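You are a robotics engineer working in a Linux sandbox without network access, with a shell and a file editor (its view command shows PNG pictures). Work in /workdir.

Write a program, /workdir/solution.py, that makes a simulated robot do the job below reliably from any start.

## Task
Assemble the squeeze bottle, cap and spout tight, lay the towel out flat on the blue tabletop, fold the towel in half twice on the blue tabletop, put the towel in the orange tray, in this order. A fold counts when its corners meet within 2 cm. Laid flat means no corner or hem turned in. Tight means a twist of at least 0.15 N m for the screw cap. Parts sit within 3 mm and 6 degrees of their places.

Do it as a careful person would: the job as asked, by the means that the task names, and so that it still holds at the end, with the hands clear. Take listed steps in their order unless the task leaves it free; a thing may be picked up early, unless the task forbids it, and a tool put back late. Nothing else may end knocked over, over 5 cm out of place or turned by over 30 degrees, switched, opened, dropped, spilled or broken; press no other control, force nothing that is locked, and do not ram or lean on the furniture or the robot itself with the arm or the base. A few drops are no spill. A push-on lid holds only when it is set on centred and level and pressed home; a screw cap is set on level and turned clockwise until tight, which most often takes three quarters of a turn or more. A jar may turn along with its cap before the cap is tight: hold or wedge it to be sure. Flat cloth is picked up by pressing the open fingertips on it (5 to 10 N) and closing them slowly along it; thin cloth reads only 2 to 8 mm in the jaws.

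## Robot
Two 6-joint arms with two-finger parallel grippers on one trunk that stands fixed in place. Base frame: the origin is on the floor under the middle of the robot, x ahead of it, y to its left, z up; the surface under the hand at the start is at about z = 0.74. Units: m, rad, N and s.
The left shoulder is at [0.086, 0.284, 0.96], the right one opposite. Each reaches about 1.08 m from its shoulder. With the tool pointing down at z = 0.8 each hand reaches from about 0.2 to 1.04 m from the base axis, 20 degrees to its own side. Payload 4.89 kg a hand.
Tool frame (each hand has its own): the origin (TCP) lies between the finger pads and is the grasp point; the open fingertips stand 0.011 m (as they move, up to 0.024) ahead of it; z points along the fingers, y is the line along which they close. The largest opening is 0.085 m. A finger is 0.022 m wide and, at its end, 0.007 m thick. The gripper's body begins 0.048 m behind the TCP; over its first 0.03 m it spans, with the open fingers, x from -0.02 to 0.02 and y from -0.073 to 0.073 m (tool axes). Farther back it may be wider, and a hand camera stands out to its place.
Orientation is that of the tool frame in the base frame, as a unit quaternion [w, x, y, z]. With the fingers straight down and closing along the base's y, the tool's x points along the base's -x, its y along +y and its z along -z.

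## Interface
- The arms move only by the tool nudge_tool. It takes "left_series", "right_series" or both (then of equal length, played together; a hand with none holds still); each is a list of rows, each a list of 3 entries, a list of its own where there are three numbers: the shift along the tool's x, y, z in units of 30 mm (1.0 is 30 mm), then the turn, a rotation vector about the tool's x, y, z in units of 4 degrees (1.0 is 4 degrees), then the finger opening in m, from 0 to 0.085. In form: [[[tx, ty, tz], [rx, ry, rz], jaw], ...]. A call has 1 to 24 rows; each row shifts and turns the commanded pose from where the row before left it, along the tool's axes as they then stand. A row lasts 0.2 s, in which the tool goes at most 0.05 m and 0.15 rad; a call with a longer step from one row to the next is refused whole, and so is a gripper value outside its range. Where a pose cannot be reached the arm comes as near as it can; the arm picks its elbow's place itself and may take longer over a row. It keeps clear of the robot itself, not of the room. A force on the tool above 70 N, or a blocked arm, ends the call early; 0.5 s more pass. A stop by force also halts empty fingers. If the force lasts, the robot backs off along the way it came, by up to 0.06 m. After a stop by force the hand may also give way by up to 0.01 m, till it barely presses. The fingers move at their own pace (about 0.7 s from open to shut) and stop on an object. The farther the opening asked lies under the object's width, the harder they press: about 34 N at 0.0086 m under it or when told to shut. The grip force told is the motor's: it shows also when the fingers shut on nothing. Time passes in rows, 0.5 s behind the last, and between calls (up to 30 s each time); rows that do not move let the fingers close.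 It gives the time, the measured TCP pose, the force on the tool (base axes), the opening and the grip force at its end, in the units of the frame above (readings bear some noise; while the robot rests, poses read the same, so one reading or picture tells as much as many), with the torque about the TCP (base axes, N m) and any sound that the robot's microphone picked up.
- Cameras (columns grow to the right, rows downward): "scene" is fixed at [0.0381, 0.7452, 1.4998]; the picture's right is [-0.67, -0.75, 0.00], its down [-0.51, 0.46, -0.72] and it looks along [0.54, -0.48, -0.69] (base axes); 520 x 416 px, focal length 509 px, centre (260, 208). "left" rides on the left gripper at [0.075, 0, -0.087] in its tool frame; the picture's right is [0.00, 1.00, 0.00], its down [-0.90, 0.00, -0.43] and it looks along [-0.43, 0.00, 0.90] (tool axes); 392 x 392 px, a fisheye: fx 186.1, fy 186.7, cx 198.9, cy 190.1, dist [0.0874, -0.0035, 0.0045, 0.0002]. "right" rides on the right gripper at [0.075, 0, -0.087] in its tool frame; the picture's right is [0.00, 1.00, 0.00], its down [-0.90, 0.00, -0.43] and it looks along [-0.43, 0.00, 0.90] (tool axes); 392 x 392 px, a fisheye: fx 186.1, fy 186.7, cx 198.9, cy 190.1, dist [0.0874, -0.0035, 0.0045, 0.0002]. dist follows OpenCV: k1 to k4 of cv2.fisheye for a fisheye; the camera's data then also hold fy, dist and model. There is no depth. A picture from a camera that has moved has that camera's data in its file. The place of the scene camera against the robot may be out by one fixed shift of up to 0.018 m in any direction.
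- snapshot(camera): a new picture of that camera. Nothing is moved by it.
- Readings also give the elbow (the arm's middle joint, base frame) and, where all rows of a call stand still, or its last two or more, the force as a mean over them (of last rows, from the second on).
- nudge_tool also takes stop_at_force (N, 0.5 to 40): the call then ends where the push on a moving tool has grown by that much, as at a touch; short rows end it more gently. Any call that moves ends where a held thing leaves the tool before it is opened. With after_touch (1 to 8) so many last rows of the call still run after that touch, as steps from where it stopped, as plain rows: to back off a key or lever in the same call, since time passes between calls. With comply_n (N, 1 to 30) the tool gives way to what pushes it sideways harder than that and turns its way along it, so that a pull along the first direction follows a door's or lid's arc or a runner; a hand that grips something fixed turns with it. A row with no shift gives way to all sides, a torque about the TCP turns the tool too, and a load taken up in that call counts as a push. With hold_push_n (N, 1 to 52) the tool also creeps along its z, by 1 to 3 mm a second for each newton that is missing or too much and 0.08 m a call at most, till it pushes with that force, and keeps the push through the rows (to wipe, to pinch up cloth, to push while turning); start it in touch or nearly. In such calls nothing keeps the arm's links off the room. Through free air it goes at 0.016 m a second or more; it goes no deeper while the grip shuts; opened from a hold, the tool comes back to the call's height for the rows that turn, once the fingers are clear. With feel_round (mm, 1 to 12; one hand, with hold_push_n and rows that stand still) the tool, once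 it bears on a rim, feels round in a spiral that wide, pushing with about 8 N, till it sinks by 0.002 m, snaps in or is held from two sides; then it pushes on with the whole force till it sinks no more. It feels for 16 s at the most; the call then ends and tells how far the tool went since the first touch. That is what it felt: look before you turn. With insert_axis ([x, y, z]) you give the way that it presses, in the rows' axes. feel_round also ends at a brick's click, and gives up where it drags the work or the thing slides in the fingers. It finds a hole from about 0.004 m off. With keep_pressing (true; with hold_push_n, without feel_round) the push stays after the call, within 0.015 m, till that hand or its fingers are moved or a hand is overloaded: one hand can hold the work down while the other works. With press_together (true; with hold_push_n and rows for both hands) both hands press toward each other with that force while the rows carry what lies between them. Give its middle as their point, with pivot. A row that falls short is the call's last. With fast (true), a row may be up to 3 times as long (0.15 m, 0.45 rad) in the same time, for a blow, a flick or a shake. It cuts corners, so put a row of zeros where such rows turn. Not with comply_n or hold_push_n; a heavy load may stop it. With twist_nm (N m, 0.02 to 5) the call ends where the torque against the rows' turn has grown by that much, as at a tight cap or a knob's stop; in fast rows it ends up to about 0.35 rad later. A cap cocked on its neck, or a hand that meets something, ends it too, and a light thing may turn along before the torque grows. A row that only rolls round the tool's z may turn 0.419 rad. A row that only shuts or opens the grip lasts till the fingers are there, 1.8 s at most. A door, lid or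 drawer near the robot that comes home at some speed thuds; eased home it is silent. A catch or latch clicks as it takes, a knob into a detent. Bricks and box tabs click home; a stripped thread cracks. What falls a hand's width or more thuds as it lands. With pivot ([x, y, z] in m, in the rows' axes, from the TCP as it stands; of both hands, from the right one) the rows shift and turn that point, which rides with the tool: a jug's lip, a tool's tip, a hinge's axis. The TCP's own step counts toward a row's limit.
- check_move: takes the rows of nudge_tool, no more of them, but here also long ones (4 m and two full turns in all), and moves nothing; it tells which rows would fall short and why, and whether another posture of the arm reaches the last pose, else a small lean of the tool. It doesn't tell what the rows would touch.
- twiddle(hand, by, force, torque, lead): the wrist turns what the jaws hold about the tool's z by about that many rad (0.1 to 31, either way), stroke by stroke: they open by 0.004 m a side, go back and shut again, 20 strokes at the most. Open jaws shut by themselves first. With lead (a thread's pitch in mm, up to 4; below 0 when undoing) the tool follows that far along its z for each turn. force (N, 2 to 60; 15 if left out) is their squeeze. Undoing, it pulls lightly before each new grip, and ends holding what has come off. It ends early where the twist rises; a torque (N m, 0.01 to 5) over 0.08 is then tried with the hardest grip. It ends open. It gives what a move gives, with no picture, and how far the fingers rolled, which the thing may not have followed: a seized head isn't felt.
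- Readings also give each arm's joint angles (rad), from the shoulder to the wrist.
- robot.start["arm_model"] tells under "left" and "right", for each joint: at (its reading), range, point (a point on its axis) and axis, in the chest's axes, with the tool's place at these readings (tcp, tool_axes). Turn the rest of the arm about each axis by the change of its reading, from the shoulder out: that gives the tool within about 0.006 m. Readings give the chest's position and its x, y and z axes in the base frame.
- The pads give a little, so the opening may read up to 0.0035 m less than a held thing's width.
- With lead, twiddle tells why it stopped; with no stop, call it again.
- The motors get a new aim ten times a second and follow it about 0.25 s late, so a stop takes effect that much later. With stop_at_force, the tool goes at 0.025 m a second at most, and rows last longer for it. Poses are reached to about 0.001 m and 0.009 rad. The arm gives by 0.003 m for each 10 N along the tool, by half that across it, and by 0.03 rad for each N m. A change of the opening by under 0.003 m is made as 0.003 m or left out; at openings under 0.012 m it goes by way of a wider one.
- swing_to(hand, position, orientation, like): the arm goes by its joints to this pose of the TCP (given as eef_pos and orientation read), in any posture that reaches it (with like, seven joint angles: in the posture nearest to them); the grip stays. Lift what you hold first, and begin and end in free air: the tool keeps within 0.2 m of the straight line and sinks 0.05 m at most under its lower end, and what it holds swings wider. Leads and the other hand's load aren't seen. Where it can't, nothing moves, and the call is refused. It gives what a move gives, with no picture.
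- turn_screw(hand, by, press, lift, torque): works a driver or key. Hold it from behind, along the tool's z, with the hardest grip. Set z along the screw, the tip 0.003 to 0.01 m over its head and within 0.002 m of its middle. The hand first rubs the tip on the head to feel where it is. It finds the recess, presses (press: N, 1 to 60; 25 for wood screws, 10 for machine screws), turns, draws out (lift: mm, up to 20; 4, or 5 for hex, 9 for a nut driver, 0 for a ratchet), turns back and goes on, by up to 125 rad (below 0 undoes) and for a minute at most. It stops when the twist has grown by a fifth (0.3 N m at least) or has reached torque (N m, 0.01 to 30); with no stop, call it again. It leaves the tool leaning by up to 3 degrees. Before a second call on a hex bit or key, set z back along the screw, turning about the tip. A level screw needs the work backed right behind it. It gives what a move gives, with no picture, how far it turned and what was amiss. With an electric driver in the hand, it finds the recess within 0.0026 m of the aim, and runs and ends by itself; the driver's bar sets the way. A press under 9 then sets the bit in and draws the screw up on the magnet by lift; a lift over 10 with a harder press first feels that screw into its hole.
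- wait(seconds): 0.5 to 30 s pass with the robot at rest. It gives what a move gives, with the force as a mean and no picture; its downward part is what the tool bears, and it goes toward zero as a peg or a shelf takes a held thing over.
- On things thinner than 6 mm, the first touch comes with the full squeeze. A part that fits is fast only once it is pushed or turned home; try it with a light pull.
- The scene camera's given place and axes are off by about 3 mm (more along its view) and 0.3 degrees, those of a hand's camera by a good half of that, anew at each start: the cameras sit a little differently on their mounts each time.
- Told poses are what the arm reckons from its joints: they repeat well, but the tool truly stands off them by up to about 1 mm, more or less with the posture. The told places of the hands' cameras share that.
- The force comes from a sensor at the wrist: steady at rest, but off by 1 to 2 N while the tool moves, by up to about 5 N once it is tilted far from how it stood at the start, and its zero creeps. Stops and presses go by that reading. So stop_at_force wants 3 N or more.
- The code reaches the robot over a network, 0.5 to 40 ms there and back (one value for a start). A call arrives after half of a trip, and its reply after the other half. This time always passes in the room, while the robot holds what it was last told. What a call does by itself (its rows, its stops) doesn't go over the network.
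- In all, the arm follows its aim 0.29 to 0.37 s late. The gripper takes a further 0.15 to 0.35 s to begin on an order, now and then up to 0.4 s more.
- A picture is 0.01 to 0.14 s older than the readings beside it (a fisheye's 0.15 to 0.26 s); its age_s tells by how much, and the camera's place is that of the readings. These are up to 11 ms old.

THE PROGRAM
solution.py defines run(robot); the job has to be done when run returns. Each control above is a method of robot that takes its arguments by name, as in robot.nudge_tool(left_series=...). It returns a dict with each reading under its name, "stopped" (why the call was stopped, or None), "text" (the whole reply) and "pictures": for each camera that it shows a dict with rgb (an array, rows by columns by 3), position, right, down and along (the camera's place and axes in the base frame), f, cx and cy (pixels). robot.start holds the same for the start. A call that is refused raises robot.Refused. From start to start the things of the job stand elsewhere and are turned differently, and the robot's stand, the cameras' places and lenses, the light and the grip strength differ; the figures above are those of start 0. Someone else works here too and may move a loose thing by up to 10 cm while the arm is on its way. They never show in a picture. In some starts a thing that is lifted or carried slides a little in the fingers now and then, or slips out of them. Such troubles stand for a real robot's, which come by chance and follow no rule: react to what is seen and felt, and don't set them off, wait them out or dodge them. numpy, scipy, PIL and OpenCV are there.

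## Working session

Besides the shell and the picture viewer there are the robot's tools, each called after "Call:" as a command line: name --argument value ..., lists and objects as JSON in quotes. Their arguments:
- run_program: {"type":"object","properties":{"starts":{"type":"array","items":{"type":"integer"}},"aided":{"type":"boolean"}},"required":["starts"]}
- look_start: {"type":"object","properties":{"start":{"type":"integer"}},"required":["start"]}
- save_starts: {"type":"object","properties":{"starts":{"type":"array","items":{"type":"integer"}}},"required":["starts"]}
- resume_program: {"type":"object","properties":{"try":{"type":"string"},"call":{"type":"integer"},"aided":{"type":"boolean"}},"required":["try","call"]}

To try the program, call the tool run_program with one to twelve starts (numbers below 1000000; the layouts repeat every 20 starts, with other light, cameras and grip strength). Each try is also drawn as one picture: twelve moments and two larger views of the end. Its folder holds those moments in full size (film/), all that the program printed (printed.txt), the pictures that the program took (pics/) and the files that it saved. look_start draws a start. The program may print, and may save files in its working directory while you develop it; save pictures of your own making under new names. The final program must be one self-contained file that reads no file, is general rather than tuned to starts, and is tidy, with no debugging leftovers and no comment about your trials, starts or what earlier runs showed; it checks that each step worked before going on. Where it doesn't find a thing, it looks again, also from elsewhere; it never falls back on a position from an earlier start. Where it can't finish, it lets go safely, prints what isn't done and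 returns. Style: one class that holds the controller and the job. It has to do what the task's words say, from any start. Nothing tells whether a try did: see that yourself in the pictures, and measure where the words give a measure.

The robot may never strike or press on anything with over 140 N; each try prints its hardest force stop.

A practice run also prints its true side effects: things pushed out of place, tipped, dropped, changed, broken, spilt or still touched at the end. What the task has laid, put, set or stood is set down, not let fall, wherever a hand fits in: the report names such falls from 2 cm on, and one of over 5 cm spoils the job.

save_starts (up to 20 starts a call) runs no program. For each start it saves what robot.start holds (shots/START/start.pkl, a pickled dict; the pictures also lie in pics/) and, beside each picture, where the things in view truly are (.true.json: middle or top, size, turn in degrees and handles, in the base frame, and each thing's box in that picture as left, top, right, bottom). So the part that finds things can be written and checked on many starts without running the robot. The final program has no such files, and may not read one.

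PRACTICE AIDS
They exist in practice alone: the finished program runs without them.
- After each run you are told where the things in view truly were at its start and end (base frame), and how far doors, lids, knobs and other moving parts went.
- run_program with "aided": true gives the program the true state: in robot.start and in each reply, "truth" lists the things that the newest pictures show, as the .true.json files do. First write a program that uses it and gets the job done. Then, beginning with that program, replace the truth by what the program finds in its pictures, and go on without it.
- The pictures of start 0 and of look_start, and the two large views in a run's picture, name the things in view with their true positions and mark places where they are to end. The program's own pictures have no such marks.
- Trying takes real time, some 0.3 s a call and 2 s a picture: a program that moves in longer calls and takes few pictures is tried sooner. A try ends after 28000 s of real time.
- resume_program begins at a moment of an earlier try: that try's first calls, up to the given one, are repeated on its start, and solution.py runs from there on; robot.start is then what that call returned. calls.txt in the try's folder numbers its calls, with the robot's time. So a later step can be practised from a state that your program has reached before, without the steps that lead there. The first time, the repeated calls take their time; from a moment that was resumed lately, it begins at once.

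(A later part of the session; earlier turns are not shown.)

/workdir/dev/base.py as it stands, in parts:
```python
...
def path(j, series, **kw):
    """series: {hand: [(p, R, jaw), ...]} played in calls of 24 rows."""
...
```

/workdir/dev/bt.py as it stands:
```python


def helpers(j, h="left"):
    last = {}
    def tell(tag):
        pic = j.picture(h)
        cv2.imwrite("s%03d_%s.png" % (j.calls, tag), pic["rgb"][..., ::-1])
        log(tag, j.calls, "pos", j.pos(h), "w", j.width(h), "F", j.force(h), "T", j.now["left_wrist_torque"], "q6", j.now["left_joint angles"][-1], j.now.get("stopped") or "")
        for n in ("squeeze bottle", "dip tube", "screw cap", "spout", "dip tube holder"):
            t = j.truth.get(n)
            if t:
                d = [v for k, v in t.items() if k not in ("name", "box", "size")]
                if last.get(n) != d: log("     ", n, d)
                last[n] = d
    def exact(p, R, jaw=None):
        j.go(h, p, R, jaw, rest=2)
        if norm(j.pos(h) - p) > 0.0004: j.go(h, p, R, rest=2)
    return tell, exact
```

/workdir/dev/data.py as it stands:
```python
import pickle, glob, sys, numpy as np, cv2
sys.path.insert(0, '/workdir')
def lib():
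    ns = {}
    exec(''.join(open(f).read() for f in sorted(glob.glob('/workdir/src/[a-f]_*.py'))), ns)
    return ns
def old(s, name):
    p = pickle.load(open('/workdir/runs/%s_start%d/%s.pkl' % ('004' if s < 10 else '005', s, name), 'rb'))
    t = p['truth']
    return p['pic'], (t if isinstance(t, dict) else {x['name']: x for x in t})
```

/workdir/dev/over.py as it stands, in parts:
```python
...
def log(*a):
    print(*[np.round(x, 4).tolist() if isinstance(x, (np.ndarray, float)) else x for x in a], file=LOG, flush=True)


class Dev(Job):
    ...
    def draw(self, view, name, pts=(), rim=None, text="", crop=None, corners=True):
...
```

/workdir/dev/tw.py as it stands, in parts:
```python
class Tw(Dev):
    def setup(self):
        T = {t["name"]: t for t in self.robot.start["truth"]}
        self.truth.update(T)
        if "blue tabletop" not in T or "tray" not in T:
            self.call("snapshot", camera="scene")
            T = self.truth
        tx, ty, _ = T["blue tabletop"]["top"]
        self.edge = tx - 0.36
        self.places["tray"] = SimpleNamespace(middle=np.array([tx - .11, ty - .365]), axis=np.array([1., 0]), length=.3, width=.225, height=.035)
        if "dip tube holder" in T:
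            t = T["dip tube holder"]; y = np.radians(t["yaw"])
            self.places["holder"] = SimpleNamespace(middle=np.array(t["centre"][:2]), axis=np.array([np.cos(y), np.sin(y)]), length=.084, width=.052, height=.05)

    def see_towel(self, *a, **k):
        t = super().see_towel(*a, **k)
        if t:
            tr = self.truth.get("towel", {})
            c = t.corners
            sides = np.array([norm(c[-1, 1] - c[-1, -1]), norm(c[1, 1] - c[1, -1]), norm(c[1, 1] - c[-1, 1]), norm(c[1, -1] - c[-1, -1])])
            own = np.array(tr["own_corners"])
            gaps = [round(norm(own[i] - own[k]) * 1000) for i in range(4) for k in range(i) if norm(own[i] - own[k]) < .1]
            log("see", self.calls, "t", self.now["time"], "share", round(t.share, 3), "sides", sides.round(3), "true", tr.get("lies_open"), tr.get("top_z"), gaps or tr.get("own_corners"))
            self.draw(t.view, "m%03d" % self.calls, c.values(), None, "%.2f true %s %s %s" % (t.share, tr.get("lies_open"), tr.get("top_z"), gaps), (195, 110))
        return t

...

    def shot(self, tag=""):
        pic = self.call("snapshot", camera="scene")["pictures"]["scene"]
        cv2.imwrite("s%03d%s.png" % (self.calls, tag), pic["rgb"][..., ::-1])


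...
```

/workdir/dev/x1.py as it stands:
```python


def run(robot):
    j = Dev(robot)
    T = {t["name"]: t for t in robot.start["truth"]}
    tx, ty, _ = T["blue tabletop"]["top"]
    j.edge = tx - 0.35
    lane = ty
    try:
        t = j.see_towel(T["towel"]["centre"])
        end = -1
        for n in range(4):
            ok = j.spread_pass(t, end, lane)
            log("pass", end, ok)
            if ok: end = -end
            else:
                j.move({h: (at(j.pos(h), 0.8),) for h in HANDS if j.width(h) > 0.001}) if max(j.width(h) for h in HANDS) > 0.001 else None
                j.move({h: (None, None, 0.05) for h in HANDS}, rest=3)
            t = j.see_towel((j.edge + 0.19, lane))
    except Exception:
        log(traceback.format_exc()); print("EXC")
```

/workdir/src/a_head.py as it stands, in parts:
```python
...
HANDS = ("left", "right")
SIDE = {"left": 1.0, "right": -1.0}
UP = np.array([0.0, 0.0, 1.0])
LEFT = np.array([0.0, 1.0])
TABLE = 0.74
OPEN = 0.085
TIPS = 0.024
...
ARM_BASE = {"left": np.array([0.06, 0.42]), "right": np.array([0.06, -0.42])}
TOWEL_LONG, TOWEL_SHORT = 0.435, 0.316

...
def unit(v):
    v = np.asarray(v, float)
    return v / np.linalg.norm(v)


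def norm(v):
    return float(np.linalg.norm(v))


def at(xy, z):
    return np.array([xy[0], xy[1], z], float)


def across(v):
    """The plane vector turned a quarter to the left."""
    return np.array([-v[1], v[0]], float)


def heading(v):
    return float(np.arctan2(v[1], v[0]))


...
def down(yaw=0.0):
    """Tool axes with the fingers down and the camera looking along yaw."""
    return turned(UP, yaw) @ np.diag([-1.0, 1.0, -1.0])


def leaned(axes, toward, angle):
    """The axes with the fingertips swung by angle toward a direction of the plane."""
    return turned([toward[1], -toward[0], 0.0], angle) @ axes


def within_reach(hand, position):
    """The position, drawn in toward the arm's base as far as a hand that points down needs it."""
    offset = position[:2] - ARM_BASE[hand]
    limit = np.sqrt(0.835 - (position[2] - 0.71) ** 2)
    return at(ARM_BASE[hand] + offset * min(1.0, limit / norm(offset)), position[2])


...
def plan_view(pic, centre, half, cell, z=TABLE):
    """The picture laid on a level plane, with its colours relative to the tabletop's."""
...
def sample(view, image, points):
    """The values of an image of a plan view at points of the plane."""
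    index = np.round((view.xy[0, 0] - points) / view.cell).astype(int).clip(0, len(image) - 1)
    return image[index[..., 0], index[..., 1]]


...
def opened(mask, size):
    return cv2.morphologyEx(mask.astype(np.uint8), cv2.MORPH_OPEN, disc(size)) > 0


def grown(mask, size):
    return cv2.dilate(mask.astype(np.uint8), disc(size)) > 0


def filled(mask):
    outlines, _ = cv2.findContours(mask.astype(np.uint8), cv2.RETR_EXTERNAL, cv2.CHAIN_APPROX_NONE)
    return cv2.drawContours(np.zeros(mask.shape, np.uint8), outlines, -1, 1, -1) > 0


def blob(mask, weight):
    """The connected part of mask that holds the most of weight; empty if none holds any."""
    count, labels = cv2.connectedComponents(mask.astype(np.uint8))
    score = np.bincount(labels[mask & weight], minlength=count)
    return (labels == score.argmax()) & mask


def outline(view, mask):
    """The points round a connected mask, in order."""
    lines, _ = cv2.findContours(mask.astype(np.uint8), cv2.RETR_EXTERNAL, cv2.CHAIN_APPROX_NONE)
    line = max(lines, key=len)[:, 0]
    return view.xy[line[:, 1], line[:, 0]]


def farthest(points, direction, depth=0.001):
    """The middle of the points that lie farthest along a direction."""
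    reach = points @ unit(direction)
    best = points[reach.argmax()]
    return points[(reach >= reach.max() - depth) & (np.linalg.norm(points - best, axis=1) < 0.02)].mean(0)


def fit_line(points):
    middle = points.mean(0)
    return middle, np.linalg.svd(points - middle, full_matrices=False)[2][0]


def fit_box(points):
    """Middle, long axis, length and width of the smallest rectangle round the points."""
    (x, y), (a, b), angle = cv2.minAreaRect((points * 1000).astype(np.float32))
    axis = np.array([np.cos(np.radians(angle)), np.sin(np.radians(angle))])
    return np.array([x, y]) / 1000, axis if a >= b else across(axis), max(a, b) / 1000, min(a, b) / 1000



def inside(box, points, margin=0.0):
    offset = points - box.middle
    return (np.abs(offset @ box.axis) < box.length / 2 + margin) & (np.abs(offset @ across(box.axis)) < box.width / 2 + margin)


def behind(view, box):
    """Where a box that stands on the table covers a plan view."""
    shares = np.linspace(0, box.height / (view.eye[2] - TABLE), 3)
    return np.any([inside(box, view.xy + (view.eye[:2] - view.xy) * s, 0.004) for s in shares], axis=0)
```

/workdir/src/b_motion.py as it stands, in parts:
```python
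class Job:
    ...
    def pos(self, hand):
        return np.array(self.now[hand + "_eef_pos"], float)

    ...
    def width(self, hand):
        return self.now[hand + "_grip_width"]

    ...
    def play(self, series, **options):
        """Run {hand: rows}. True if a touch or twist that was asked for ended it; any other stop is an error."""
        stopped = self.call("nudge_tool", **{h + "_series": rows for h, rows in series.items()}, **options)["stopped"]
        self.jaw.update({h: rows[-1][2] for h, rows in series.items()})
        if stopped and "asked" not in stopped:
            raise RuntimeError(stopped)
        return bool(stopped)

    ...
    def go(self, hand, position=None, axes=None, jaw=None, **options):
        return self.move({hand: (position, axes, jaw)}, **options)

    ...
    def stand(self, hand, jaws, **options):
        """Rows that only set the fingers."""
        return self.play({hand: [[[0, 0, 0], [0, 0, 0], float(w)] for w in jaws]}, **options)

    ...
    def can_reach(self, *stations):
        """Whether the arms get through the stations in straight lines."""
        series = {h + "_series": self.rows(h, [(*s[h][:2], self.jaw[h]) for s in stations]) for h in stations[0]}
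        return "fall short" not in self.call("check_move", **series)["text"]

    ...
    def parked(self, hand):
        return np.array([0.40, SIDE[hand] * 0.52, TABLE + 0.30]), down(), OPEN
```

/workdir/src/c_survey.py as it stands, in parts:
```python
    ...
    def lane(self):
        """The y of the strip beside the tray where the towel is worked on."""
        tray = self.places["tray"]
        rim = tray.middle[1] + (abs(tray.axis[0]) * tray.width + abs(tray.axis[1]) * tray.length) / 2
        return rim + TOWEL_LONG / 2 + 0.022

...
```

View /tmp/m.png

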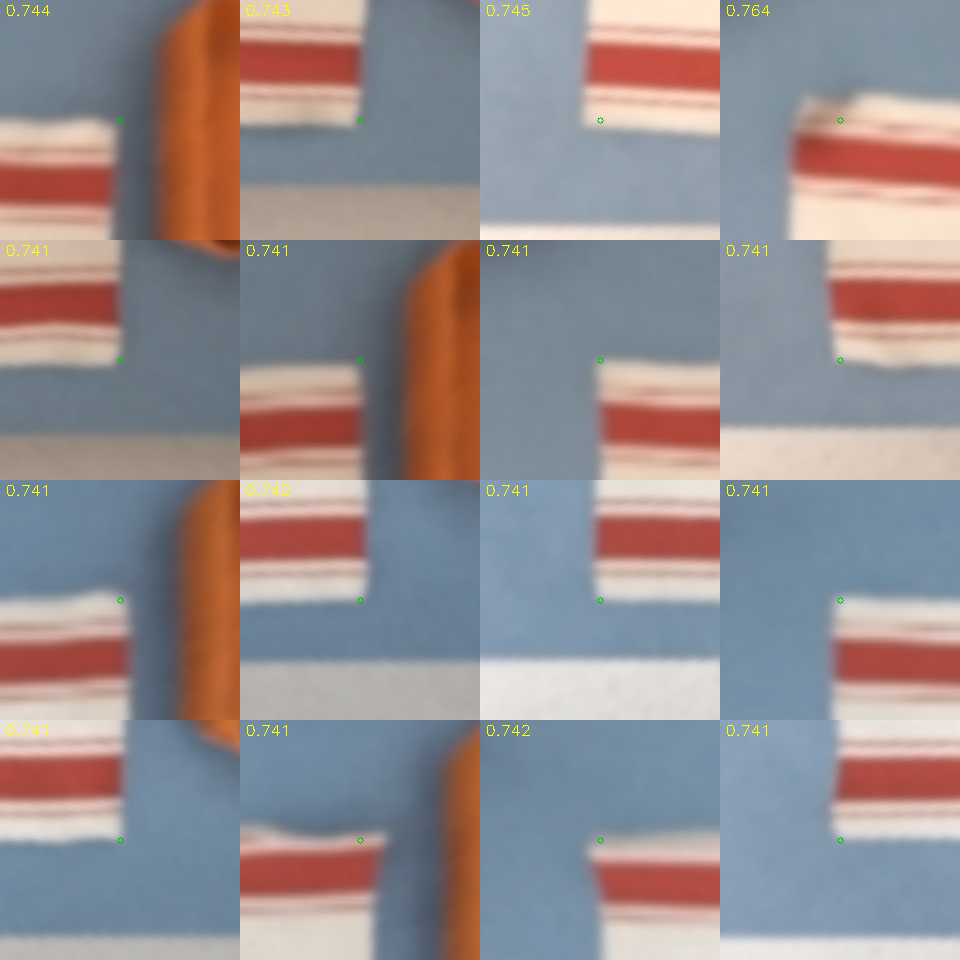

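```bash
cd /workdir && cat > src/e_towel.py <<'E'

    # ---- seeing the towel ----

    def see_towel(self, centre, in_tray=False):
        """Look down on the towel: its outline, its box and the four points farthest toward the box's corners."""
        hand, other = ("right", "left") if centre[1] < self.lane() + 0.15 else ("left", "right")
        self.rise(TABLE + 0.17)
        self.move({hand: (within_reach(hand, at(centre, TABLE + 0.28) + [0.075, 0, 0]), down(), OPEN), other: self.parked(other)}, rest=1)
        view = plan_view(self.picture(hand), centre, 0.40, 0.001)
        depth = view.xy[..., 0] - self.edge
        pale = view.seen & (depth > 0.003) & (depth < 0.45) & (view.warm > 0.19) & (view.green < 0.5) & ~grown(view.orange, 4)
        for name, box in self.places.items():
            pale &= inside(box, view.xy) if in_tray and name == "tray" else ~behind(view, box)
        mask = filled(blob(opened(pale, 4), opened(view.red, 5)))
        if mask.sum() < 5000:
            return None
        rim = outline(view, mask)
        middle, axis, _, _ = fit_box(rim)
        axis = max(axis, across(axis), key=lambda a: abs(a[1]))
        left = axis * np.sign(axis[1])
        far = -across(left)
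        corners = {(i, j): farthest(rim, i * far + j * left) for i in (-1, 1) for j in (-1, 1)}
        return SimpleNamespace(view=view, mask=mask, stripes=opened(view.red & mask, 9), middle=middle, left=left, far=far, corners=corners)

    def find_towel(self):
        """See the towel from above its middle, wherever it lies."""
        for aside in (0.0, 0.3, -0.3):
            centre = np.array([self.edge + 0.18, self.lane() + aside])
            towel = self.see_towel(centre)
            if towel is not None and (abs(towel.middle - centre) > [0.06, 0.1]).any():
                towel = self.see_towel(towel.middle)
            if towel is not None:
                return towel
        raise RuntimeError("the towel is not in sight")

    def hems_at_fault(self, towel):
        """Which of the near (-1) and far (1) hems keep the towel from lying flat; None if more than that is wrong."""
        c = towel.corners
        lengths = chords(towel, c[-1, -1], c[1, -1], towel.mask, 0.01, 1)
        depths = chords(towel, c[-1, -1], c[-1, 1], towel.mask, 0.01, -1)
        margins = {end: hem_margins(towel, c[end, -1], c[end, 1], end) for end in (-1, 1)}
        self.note("flat", lengths.min(), lengths.max(), depths.min(), depths.max(), [(m.min().round(3), m.max().round(3)) for m in margins.values()])
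        if lengths.min() < TOWEL_LONG - 0.02 or depths.min() < TOWEL_SHORT - 0.11:
            return None
        faults = [end for end in (-1, 1) if margins[end].min() < MARGIN - 0.005]
        cramped = lengths.min() < TOWEL_LONG - 0.009 or depths.min() < TOWEL_SHORT - 0.009
        if not faults and (cramped or min(c[-1, -1][0], c[-1, 1][0]) < self.edge + 0.018):
            return [-1]
        return faults

    def note(self, *a):
        pass

    # ---- handling cloth ----

    def pair(self, middle, left, half, height):
        """A station with the hands side by side along left, shutting across it, the fingertips at that height.

        The cameras stand outward, and hands that are close together lean apart.
        """
        lean = np.clip(2.3 * (0.12 - half), 0.0, 0.25)
        axes = {h: leaned(down(heading(-SIDE[h] * left)), -SIDE[h] * left, lean) for h in HANDS}
        return {h: (at(middle + SIDE[h] * half * left, TABLE + height) - TIPS * r[:, 2], r) for h, r in axes.items()}

    def between(self, right, left):
        """A station with the fingertips on the table at two spots."""
        return self.pair((left + right) / 2, unit(left - right), norm(left - right) / 2, 0.0)

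    def in_lane(self, depth):
        return np.array([self.edge + depth, self.lane()])

    def half_span(self):
        tips = [self.pos(h) + TIPS * self.axes(h)[:, 2] for h in HANDS]
        return norm(tips[0] - tips[1]) / 2

    def press(self, station, opening):
        """Bring the fingertips down on the cloth at a station that has them on the table."""
        self.move({h: (at(p, max(self.pos(h)[2], TABLE + 0.1)), r, opening) for h, (p, r) in station.items()},
                  {h: (p + 0.025 * UP,) for h, (p, r) in station.items()}, rest=1, within=0.002)
        self.move({h: (p + 0.004 * UP, r) for h, (p, r) in station.items()}, step=0.005, stop_at_force=5)

    def pinch(self, station, opening=0.04, push=7):
        """Press the open fingers on the cloth and shut them along it."""
        self.press(station, opening)
        jaws = [*[opening] * 5, *np.arange(opening, 0.001, -0.005), 0, 0, 0]
        self.play({h: [[[0, 0, 0], [0, 0, 0], float(w)] for w in jaws] for h in station}, hold_push_n=push)
        self.expect_cloth(station)

    def expect_cloth(self, hands):
        if any(self.width(h) < 0.001 for h in hands):
            raise RuntimeError("the towel is not in the fingers")

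    def let_go(self, hands, outward, opening=0.045):
        """Open the fingers away from the cloth's body and lift them off."""
        start = {h: self.pos(h) for h in hands}
        self.move(*[{h: (start[h] + at(outward, 0) * w / 2, None, w) for h in hands} for w in (0.014, 0.024, 0.034, opening)], rest=3)
        self.move({h: (self.pos(h) + 0.08 * UP,) for h in hands}, step=0.02)

    def lay(self, station, start, end, length, step=0.014):
        """Lay down cloth that hangs by that length: its lower end is set down and dragged, and the rest follows.

        station(middle, height) places the hands; they go from start to end and let go there.
        """
        way, spare = unit(end - start), norm(end - start) - length
        self.move(station(start, length + 0.03), step=0.025, rest=4)
        self.expect_cloth(station(start, length))
        self.move(station(start + 0.01 * way, length + 0.01), station(start + 0.06 * way, length - 0.02),
                  station(start + (0.06 + spare) * way, length - 0.04), station(end - 0.015 * way, 0.022), station(end, 0.008), step=step)
        self.let_go(list(station(end, 0.0)), way)

    def set_down(self):
        """After a mishap, put whatever cloth is still held down in the lane and open the hands."""
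        holding = [h for h in HANDS if 0.001 < self.width(h) < 0.02 and self.pos(h)[2] > TABLE + 0.05]
        idle = [h for h in HANDS if h not in holding]
        for hand in idle:
            self.stand(hand, [0.05] * 2)
        self.rise(TABLE + 0.17, idle)
        if len(holding) == 2:
            half = self.half_span()
            self.move(self.pair(self.in_lane(0.08), LEFT, half, 0.2), self.pair(self.in_lane(0.28), LEFT, half, 0.012), step=0.02)
        elif holding:
            hand, side = holding[0], SIDE[holding[0]] * LEFT
            self.go(idle[0], *self.parked(idle[0]))
            self.move({hand: (at(self.in_lane(0.18) - 0.08 * side, TABLE + 0.33), down(heading(-side)))},
                      {hand: (at(self.in_lane(0.18) + 0.2 * side, TABLE + TIPS + 0.012),)}, step=0.02)
        if holding:
            self.let_go(holding, (0, 0))

    # ---- laying the towel out ----

    def lay_out(self):
        """Hang, drag and slide the towel until it lies flat in the lane."""
        slides, end = 0, 1
        for attempt in range(20):
            towel = self.find_towel()
            faults = self.hems_at_fault(towel)
            if faults == []:
                return towel
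            try:
                if faults and slides < 3:
                    slides += 1
                    self.slide(towel, -faults[0])
                else:
                    slides = 0
                    end = self.hang_out(towel, -end, attempt)
            except RuntimeError as error:
                self.note("mishap", error)
                self.set_down()
        raise RuntimeError("the towel does not lie flat")

    def choose_hem(self, towel, end, attempt):
        """Two spots to hang the towel by, right one first, and whether they lie at its near (-1) or far (1) side."""
        whole = {}
        for right, left in stripe_ends(towel):
            if norm(left - right) > TOWEL_LONG - 0.055 and min(right[0], left[0]) > self.edge + 0.035:
                whole[int(np.sign((towel.middle - right) @ across(left - right)))] = right, left
        if whole:
            end = end if end in whole else -end
            return *whole[end], end
        view = towel.view
        usable = view.xy[..., 0] > self.edge + 0.04
        aside = 0.8 + 0.4 * np.sin(2.0 * attempt)
        for area, ahead in ((towel.stripes & ~grown(~view.red, 7), end), (~grown(~towel.mask, 31), end), (~grown(~towel.mask, 31), 0)):
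            points = view.xy[area & usable]
            if len(points):
                right, left = farthest(points, (ahead, -aside), 0.01), farthest(points, (0.6 * ahead, 1), 0.01)
                if norm(left - right) > 0.11:
                    break
        return right, left, end

    def hang_out(self, towel, end, attempt):
        """Hang the towel by two spots, pull them taut and lay it down with them at its near or far end."""
        right, left, end = self.choose_hem(towel, end, attempt)
        self.note("hang", end, right, left)
        self.pinch(self.between(right, left), 0.04 if norm(left - right) > 0.35 else 0.045 + 0.005 * (attempt % 3))
        length = TOWEL_SHORT - 0.052
        middle = self.in_lane(0.2)
        self.move({h: (self.pos(h) + 0.05 * UP,) for h in HANDS}, self.pair(middle, LEFT, self.half_span() - 0.005, length + 0.04), step=0.03, rest=1)
        self.move(self.pair(middle, LEFT, TOWEL_LONG / 2 + 0.01, length + 0.04), step=0.003, stop_at_force=3)
        half = self.half_span() - 0.002
        self.note("span", half)
        start, stop = (0.31, -0.012) if end < 0 else (0.0, 0.31)
        self.lay(lambda p, height: self.pair(p, LEFT, half, height), self.in_lane(start), self.in_lane(stop), length, step=0.02)
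        return end

    def slide(self, towel, end):
        """Press shut fingers on the corners of one hem and draw the towel that way, which unrolls what trails."""
        c = towel.corners
        along = unit(c[end, 1] - c[end, -1])
        station = self.between(*[c[end, s] + 0.03 * end * across(along) - s * 0.016 * along for s in (-1, 1)])
        half = norm(station["left"][0] - station["right"][0]) / 2 + 0.002
        goal = self.pair(self.in_lane(TOWEL_SHORT + 0.008 if end > 0 else 0.022), LEFT, half, 0.0)
        self.note("slide", end)
        self.press(station, 0.0)
        self.play({h: [[[0, 0, 0], [0, 0, 0], 0.0]] * 4 for h in HANDS}, hold_push_n=4)
        ways = {h: self.axes(h).T @ at(goal[h][0] - station[h][0], 0) for h in HANDS}
        count = int(np.clip(max(map(norm, ways.values())) / 0.006, 1, 24))
        self.play({h: [[(ways[h] / count / 0.03).tolist(), [0, 0, 0], 0.0]] * count for h in HANDS}, hold_push_n=4)
        self.move({h: (self.pos(h) + 0.05 * UP,) for h in HANDS}, step=0.02)

    # ---- folding ----

    def fold_lengthwise(self, towel):
        """Lift the towel along its middle so that the halves hang together, and lay them down."""
        c = towel.corners
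        right, left = ((c[-1, s] + c[1, s]) / 2 for s in (-1, 1))
        middle, along, half = (left + right) / 2, unit(left - right), norm(left - right) / 2 - 0.012
        self.pinch(self.pair(middle, along, half, 0.0))
        length = TOWEL_SHORT / 2 - 0.018
        self.move(self.pair(middle, along, half, length + 0.03), step=0.015)
        self.lay(lambda p, height: self.pair(p, LEFT, half + 0.001, height), self.in_lane(0.03), self.in_lane(0.225), length)

    def fold_across(self, towel, opening=0.04, bias=0.0045):
        """Lift the strip across its middle, turn it a quarter in the air and lay it down."""
        half, length, home = 0.059, TOWEL_LONG / 2 - opening / 2, self.in_lane(0.04)
        for sense in (1, -1):
            middle = np.mean(list(towel.corners.values()), axis=0) + 0.005 * towel.far + sense * bias * towel.left
            angle = np.pi / 2 - sense * (np.pi / 2 - max(0.02, np.arctan2(sense * towel.far[1], towel.far[0])))
            lines = [np.array([np.cos(a), np.sin(a)]) for a in np.linspace(angle, np.pi / 2, 7)]
            approach = [self.pair(middle, LEFT, 0.2, 0.15), self.pair(middle, lines[0], 0.1, 0.12)]
            grip = self.pair(middle, lines[0], half, 0.0)
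            turn = [self.pair(p, line, half, length + 0.04) for p, line in zip(np.linspace(middle, home, 7), lines)]
            if self.can_reach(*approach, grip, *turn):
                break
        self.note("sense", sense)
        self.move(*approach)
        self.pinch(grip, opening, 8)
        self.move(*turn, step=0.015, turn=0.08)
        self.lay(lambda p, height: self.pair(p, LEFT, half, height + 0.003), home, self.in_lane(0.3), length)

    def put_in_tray(self, towel):
        """Take the folded towel by the middle of its last crease and lay it in the tray."""
        hand, tray = "right", self.places["tray"]
        c = towel.corners
        crease, along = (c[1, 1] + c[1, -1]) / 2, unit(c[1, 1] - c[1, -1])
        self.pinch({hand: (at(crease + 0.018 * across(along), TABLE + TIPS), down(heading(along)))}, 0.055, 9)
        length, axes = TOWEL_LONG / 2 - 0.04, down(heading(across(tray.axis)))
        start, end = tray.middle - 0.115 * tray.axis, tray.middle + 0.085 * tray.axis
        self.move({hand: (at(crease + 0.1 * across(along), TABLE + TIPS + length),)},
                  {hand: (at(crease + 0.12 * across(along), TABLE + TIPS + length + 0.07),)},
                  {hand: (at(start, TABLE + TIPS + length + 0.07), axes)}, step=0.015)
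        self.lay(lambda p, height: {hand: (at(p, TABLE + TIPS + 0.006 + height), axes)}, start, end, length)
E
cat >> src/a_head.py <<'E'
def profiles(towel, first, last, image, inset, sense):
    """An image read along lines that cross the way from first to last, and how far to its right (sense 1) each reading lies."""
    along = unit(last - first)
    steps, offsets = np.arange(inset, norm(last - first) - inset, 0.004), np.arange(-0.5, 0.5, 0.001)
    points = first + steps[:, None, None] * along + sense * offsets[None, :, None] * across(along)
    return sample(towel.view, image, points), offsets


def chords(towel, first, last, image, inset, sense):
    """How long the towel is across the way from first to last, at each step of that way."""
    return profiles(towel, first, last, image, inset, sense)[0].sum(1) * 0.001


def hem_margins(towel, right, left, end):
    """The width of the white margin outside the stripe, all along the near (-1) or far (1) hem."""
    (cloth, offsets), (stripe, _) = (profiles(towel, right, left, image, 0.006, -end) for image in (towel.mask, towel.stripes))
    hem, edge = (np.where(image & (offsets > -0.07), offsets, -1.0).max(1) for image in (cloth, stripe))
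    return np.where(edge > -1, hem - edge, 0.0)


def stripe_ends(towel):
    """A spot just inside the right and the left end of each piece of stripe that shows."""
    count, labels = cv2.connectedComponents(towel.stripes.astype(np.uint8))
    for label in range(1, count):
        points = towel.view.xy[labels == label]
        middle, along = fit_line(points)
        reach = (points - middle) @ along * np.copysign(1, along[1])
        yield [points[s * reach > (s * reach).max() - 0.024].mean(0) for s in (-1, 1)]


E
sed -i 's/^TOWEL_LONG, TOWEL_SHORT = 0.435, 0.316/TOWEL_LONG, TOWEL_SHORT, MARGIN = 0.435, 0.316, 0.021/' src/a_head.py
python3 - <<'E'
s=open('/workdir/dev/tw.py').read()
a=s.index("    def see_towel"); b=s.index("    def shot")
s=s[:a]+'''    def note(self, *a):
        log("  ", self.calls, *a)

    def see_towel(self, *a, **k):
        t = super().see_towel(*a, **k)
        if t:
            tr = self.truth.get("towel")
            c = t.corners
            text = ""
            if tr:
                own = np.array(tr["own_corners"])
                gaps = [round(norm(own[i] - own[k]) * 1000) for i in range(4) for k in range(i) if norm(own[i] - own[k]) < .1]
                text = "%s %s %s" % (tr.get("lies_open"), tr.get("top_z"), gaps)
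                log("see", self.calls, "t", round(self.now["time"]), text, ((own - own.mean(0)) * 1000).round().astype(int).tolist() if len(gaps) == 6 else own[:, 2])
            self.draw(t.view, "m%03d" % self.calls, c.values(), None, text, (195, 110))
        return t

    def pinch(self, station, *a, **k):
        try:
            super().pinch(station, *a, **k)
        finally:
            log("  pinch", self.calls, [(h[0], self.width(h)) for h in station])

'''+s[b:]
open('/workdir/dev/tw.py','w').write(s)
E
cat > dev/tflat.py <<'E'
import sys,pickle; sys.path.insert(0,'dev')
from data import *
from types import SimpleNamespace as NS
L=lib()
class J(L['Job']):
    def __init__(s,p):
        s.p=p; T=p['truth']; tx,ty,_=T['blue tabletop']['top']; s.edge=tx-.36
        s.places={"tray":NS(middle=np.array([tx-.11,ty-.365]),axis=np.array([1.,0]),length=.3,width=.225,height=.035)}
    def rise(s,*a): pass
    def move(s,*a,**k): pass
    def picture(s,h): return s.p['pic']
    def note(s,*a): print('   ',*[np.round(x,3) if isinstance(x,float) else str(x).replace('np.float64','') for x in a])
if __name__=='__main__':
  for f in sys.argv[1:]:
    p=pickle.load(open(f,'rb')); j=J(p); t=j.see_towel(j.in_lane(.18)); tr=p['truth']['towel']
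    print(f,tr['lies_open'],tr['top_z'],end=''); print('      ->',j.hems_at_fault(t), np.round(j.choose_hem(t,-1,0)[:2],2).tolist())
E
python3 dev/tflat.py runs/026_start8/p0{02,17,25,38,46}.pkl runs/026_start0/p0{16,26,49}.pkl runs/02[23]_start0/p0*.pkl
```

```text
runs/026_start8/p002.pkl 0.27 0.804    flat 0.059 0.255 0.094 0.184 [((0.0), (0.051)), ((0.0), (0.01))]
      -> None [[0.63, 0.05], [0.67, 0.23]]
runs/026_start8/p017.pkl 0.66 0.746    flat 0.256 0.438 0.184 0.202 [((0.0), (0.0)), ((0.021), (0.024))]
      -> None [[0.58, -0.15], [0.57, 0.25]]
runs/026_start8/p025.pkl 1.0 0.746    flat 0.436 0.441 0.314 0.321 [((0.02), (0.025)), ((0.021), (0.024))]
      -> [] [[0.48, -0.17], [0.48, 0.24]]
runs/026_start8/p038.pkl 0.64 0.764    flat 0.433 0.437 0.169 0.2 [((0.0), (0.0)), ((0.012), (0.025))]
      -> None [[0.55, -0.19], [0.58, 0.22]]
runs/026_start8/p046.pkl 1.0 0.764    flat 0.439 0.447 0.316 0.323 [((0.021), (0.024)), ((0.019), (0.025))]
      -> [] [[0.47, -0.15], [0.49, 0.26]]
runs/026_start0/p016.pkl 0.65 0.751    flat 0.42 0.432 0.186 0.203 [((0.0), (0.0)), ((0.022), (0.025))]
      -> None [[0.52, -0.19], [0.53, 0.22]]
runs/026_start0/p026.pkl 1.0 0.745    flat 0.437 0.443 0.318 0.322 [((0.021), (0.024)), ((0.022), (0.024))]
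      -> [] [[0.42, -0.17], [0.42, 0.23]]
runs/026_start0/p049.pkl 1.0 0.745    flat 0.439 0.443 0.318 0.322 [((0.022), (0.024)), ((0.022), (0.025))]
      -> [] [[0.43, -0.16], [0.42, 0.24]]
runs/022_start0/p002.pkl 1.0 0.755    flat 0.439 0.453 0.306 0.316 [((0.02), (0.023)), ((0.009), (0.022))]
      -> [1] [[0.44, -0.16], [0.44, 0.25]]
runs/022_start0/p009.pkl 1.0 0.748    flat 0.438 0.451 0.316 0.318 [((0.02), (0.023)), ((0.018), (0.023))]
      -> [] [[0.41, -0.16], [0.41, 0.25]]
runs/022_start0/p016.pkl 1.0 0.746    flat 0.439 0.45 0.316 0.319 [((0.02), (0.023)), ((0.019), (0.023))]
      -> [] [[0.41, -0.16], [0.41, 0.25]]
runs/023_start0/p002.pkl 0.94 0.757    flat 0.44 0.456 0.304 0.307 [((0.006), (0.011)), ((0.018), (0.023))]
      -> [-1] [[0.42, -0.16], [0.42, 0.26]]
runs/023_start0/p009.pkl 1.0 0.748    flat 0.439 0.45 0.316 0.32 [((0.019), (0.023)), ((0.02), (0.022))]
      -> [] [[0.46, -0.16], [0.46, 0.26]]
runs/023_start0/p016.pkl 1.0 0.746    flat 0.439 0.449 0.317 0.32 [((0.021), (0.023)), ((0.019), (0.023))]
      -> [] [[0.46, -0.16], [0.46, 0.26]]
```

```bash
cd /workdir && wc -l src/*.py dev/*.py && cat dev/mk.sh
```

```text
  299 src/a_head.py
  129 src/b_motion.py
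   81 src/c_survey.py
  177 src/d_bottle.py
  242 src/e_towel.py
  226 dev/base.py
   18 dev/bt.py
   10 dev/data.py
   20 dev/e1.py
   40 dev/e2.py
   20 dev/e3.py
   26 dev/e4.py
   17 dev/e5.py
   46 dev/e6.py
   25 dev/e7.py
   16 dev/mont.py
   74 dev/over.py
   16 dev/tflat.py
   17 dev/tsurvey.py
   58 dev/tw.py
   16 dev/v1.py
   21 dev/v2.py
   21 dev/x1.py
   34 dev/x2.py
   66 dev/x3.py
   29 dev/x4.py
   83 dev/x5.py
   45 dev/x6.py
   13 dev/x7.py
   29 dev/y1.py
   13 dev/y2.py
   17 dev/y3.py
   33 dev/y4.py
   29 dev/y5.py
   23 dev/y6.py
   27 dev/y7.py
 2056 total
#!/bin/bash
# mk.sh x1 -> solution.py = src/*.py + dev/over.py + dev/bt.py + dev/x1.py
cd /workdir; cat src/[a-f]_*.py dev/over.py dev/bt.py dev/tw.py dev/$1.py > solution.py; python3 -m py_compile solution.py; date +%H:%M:%S
```

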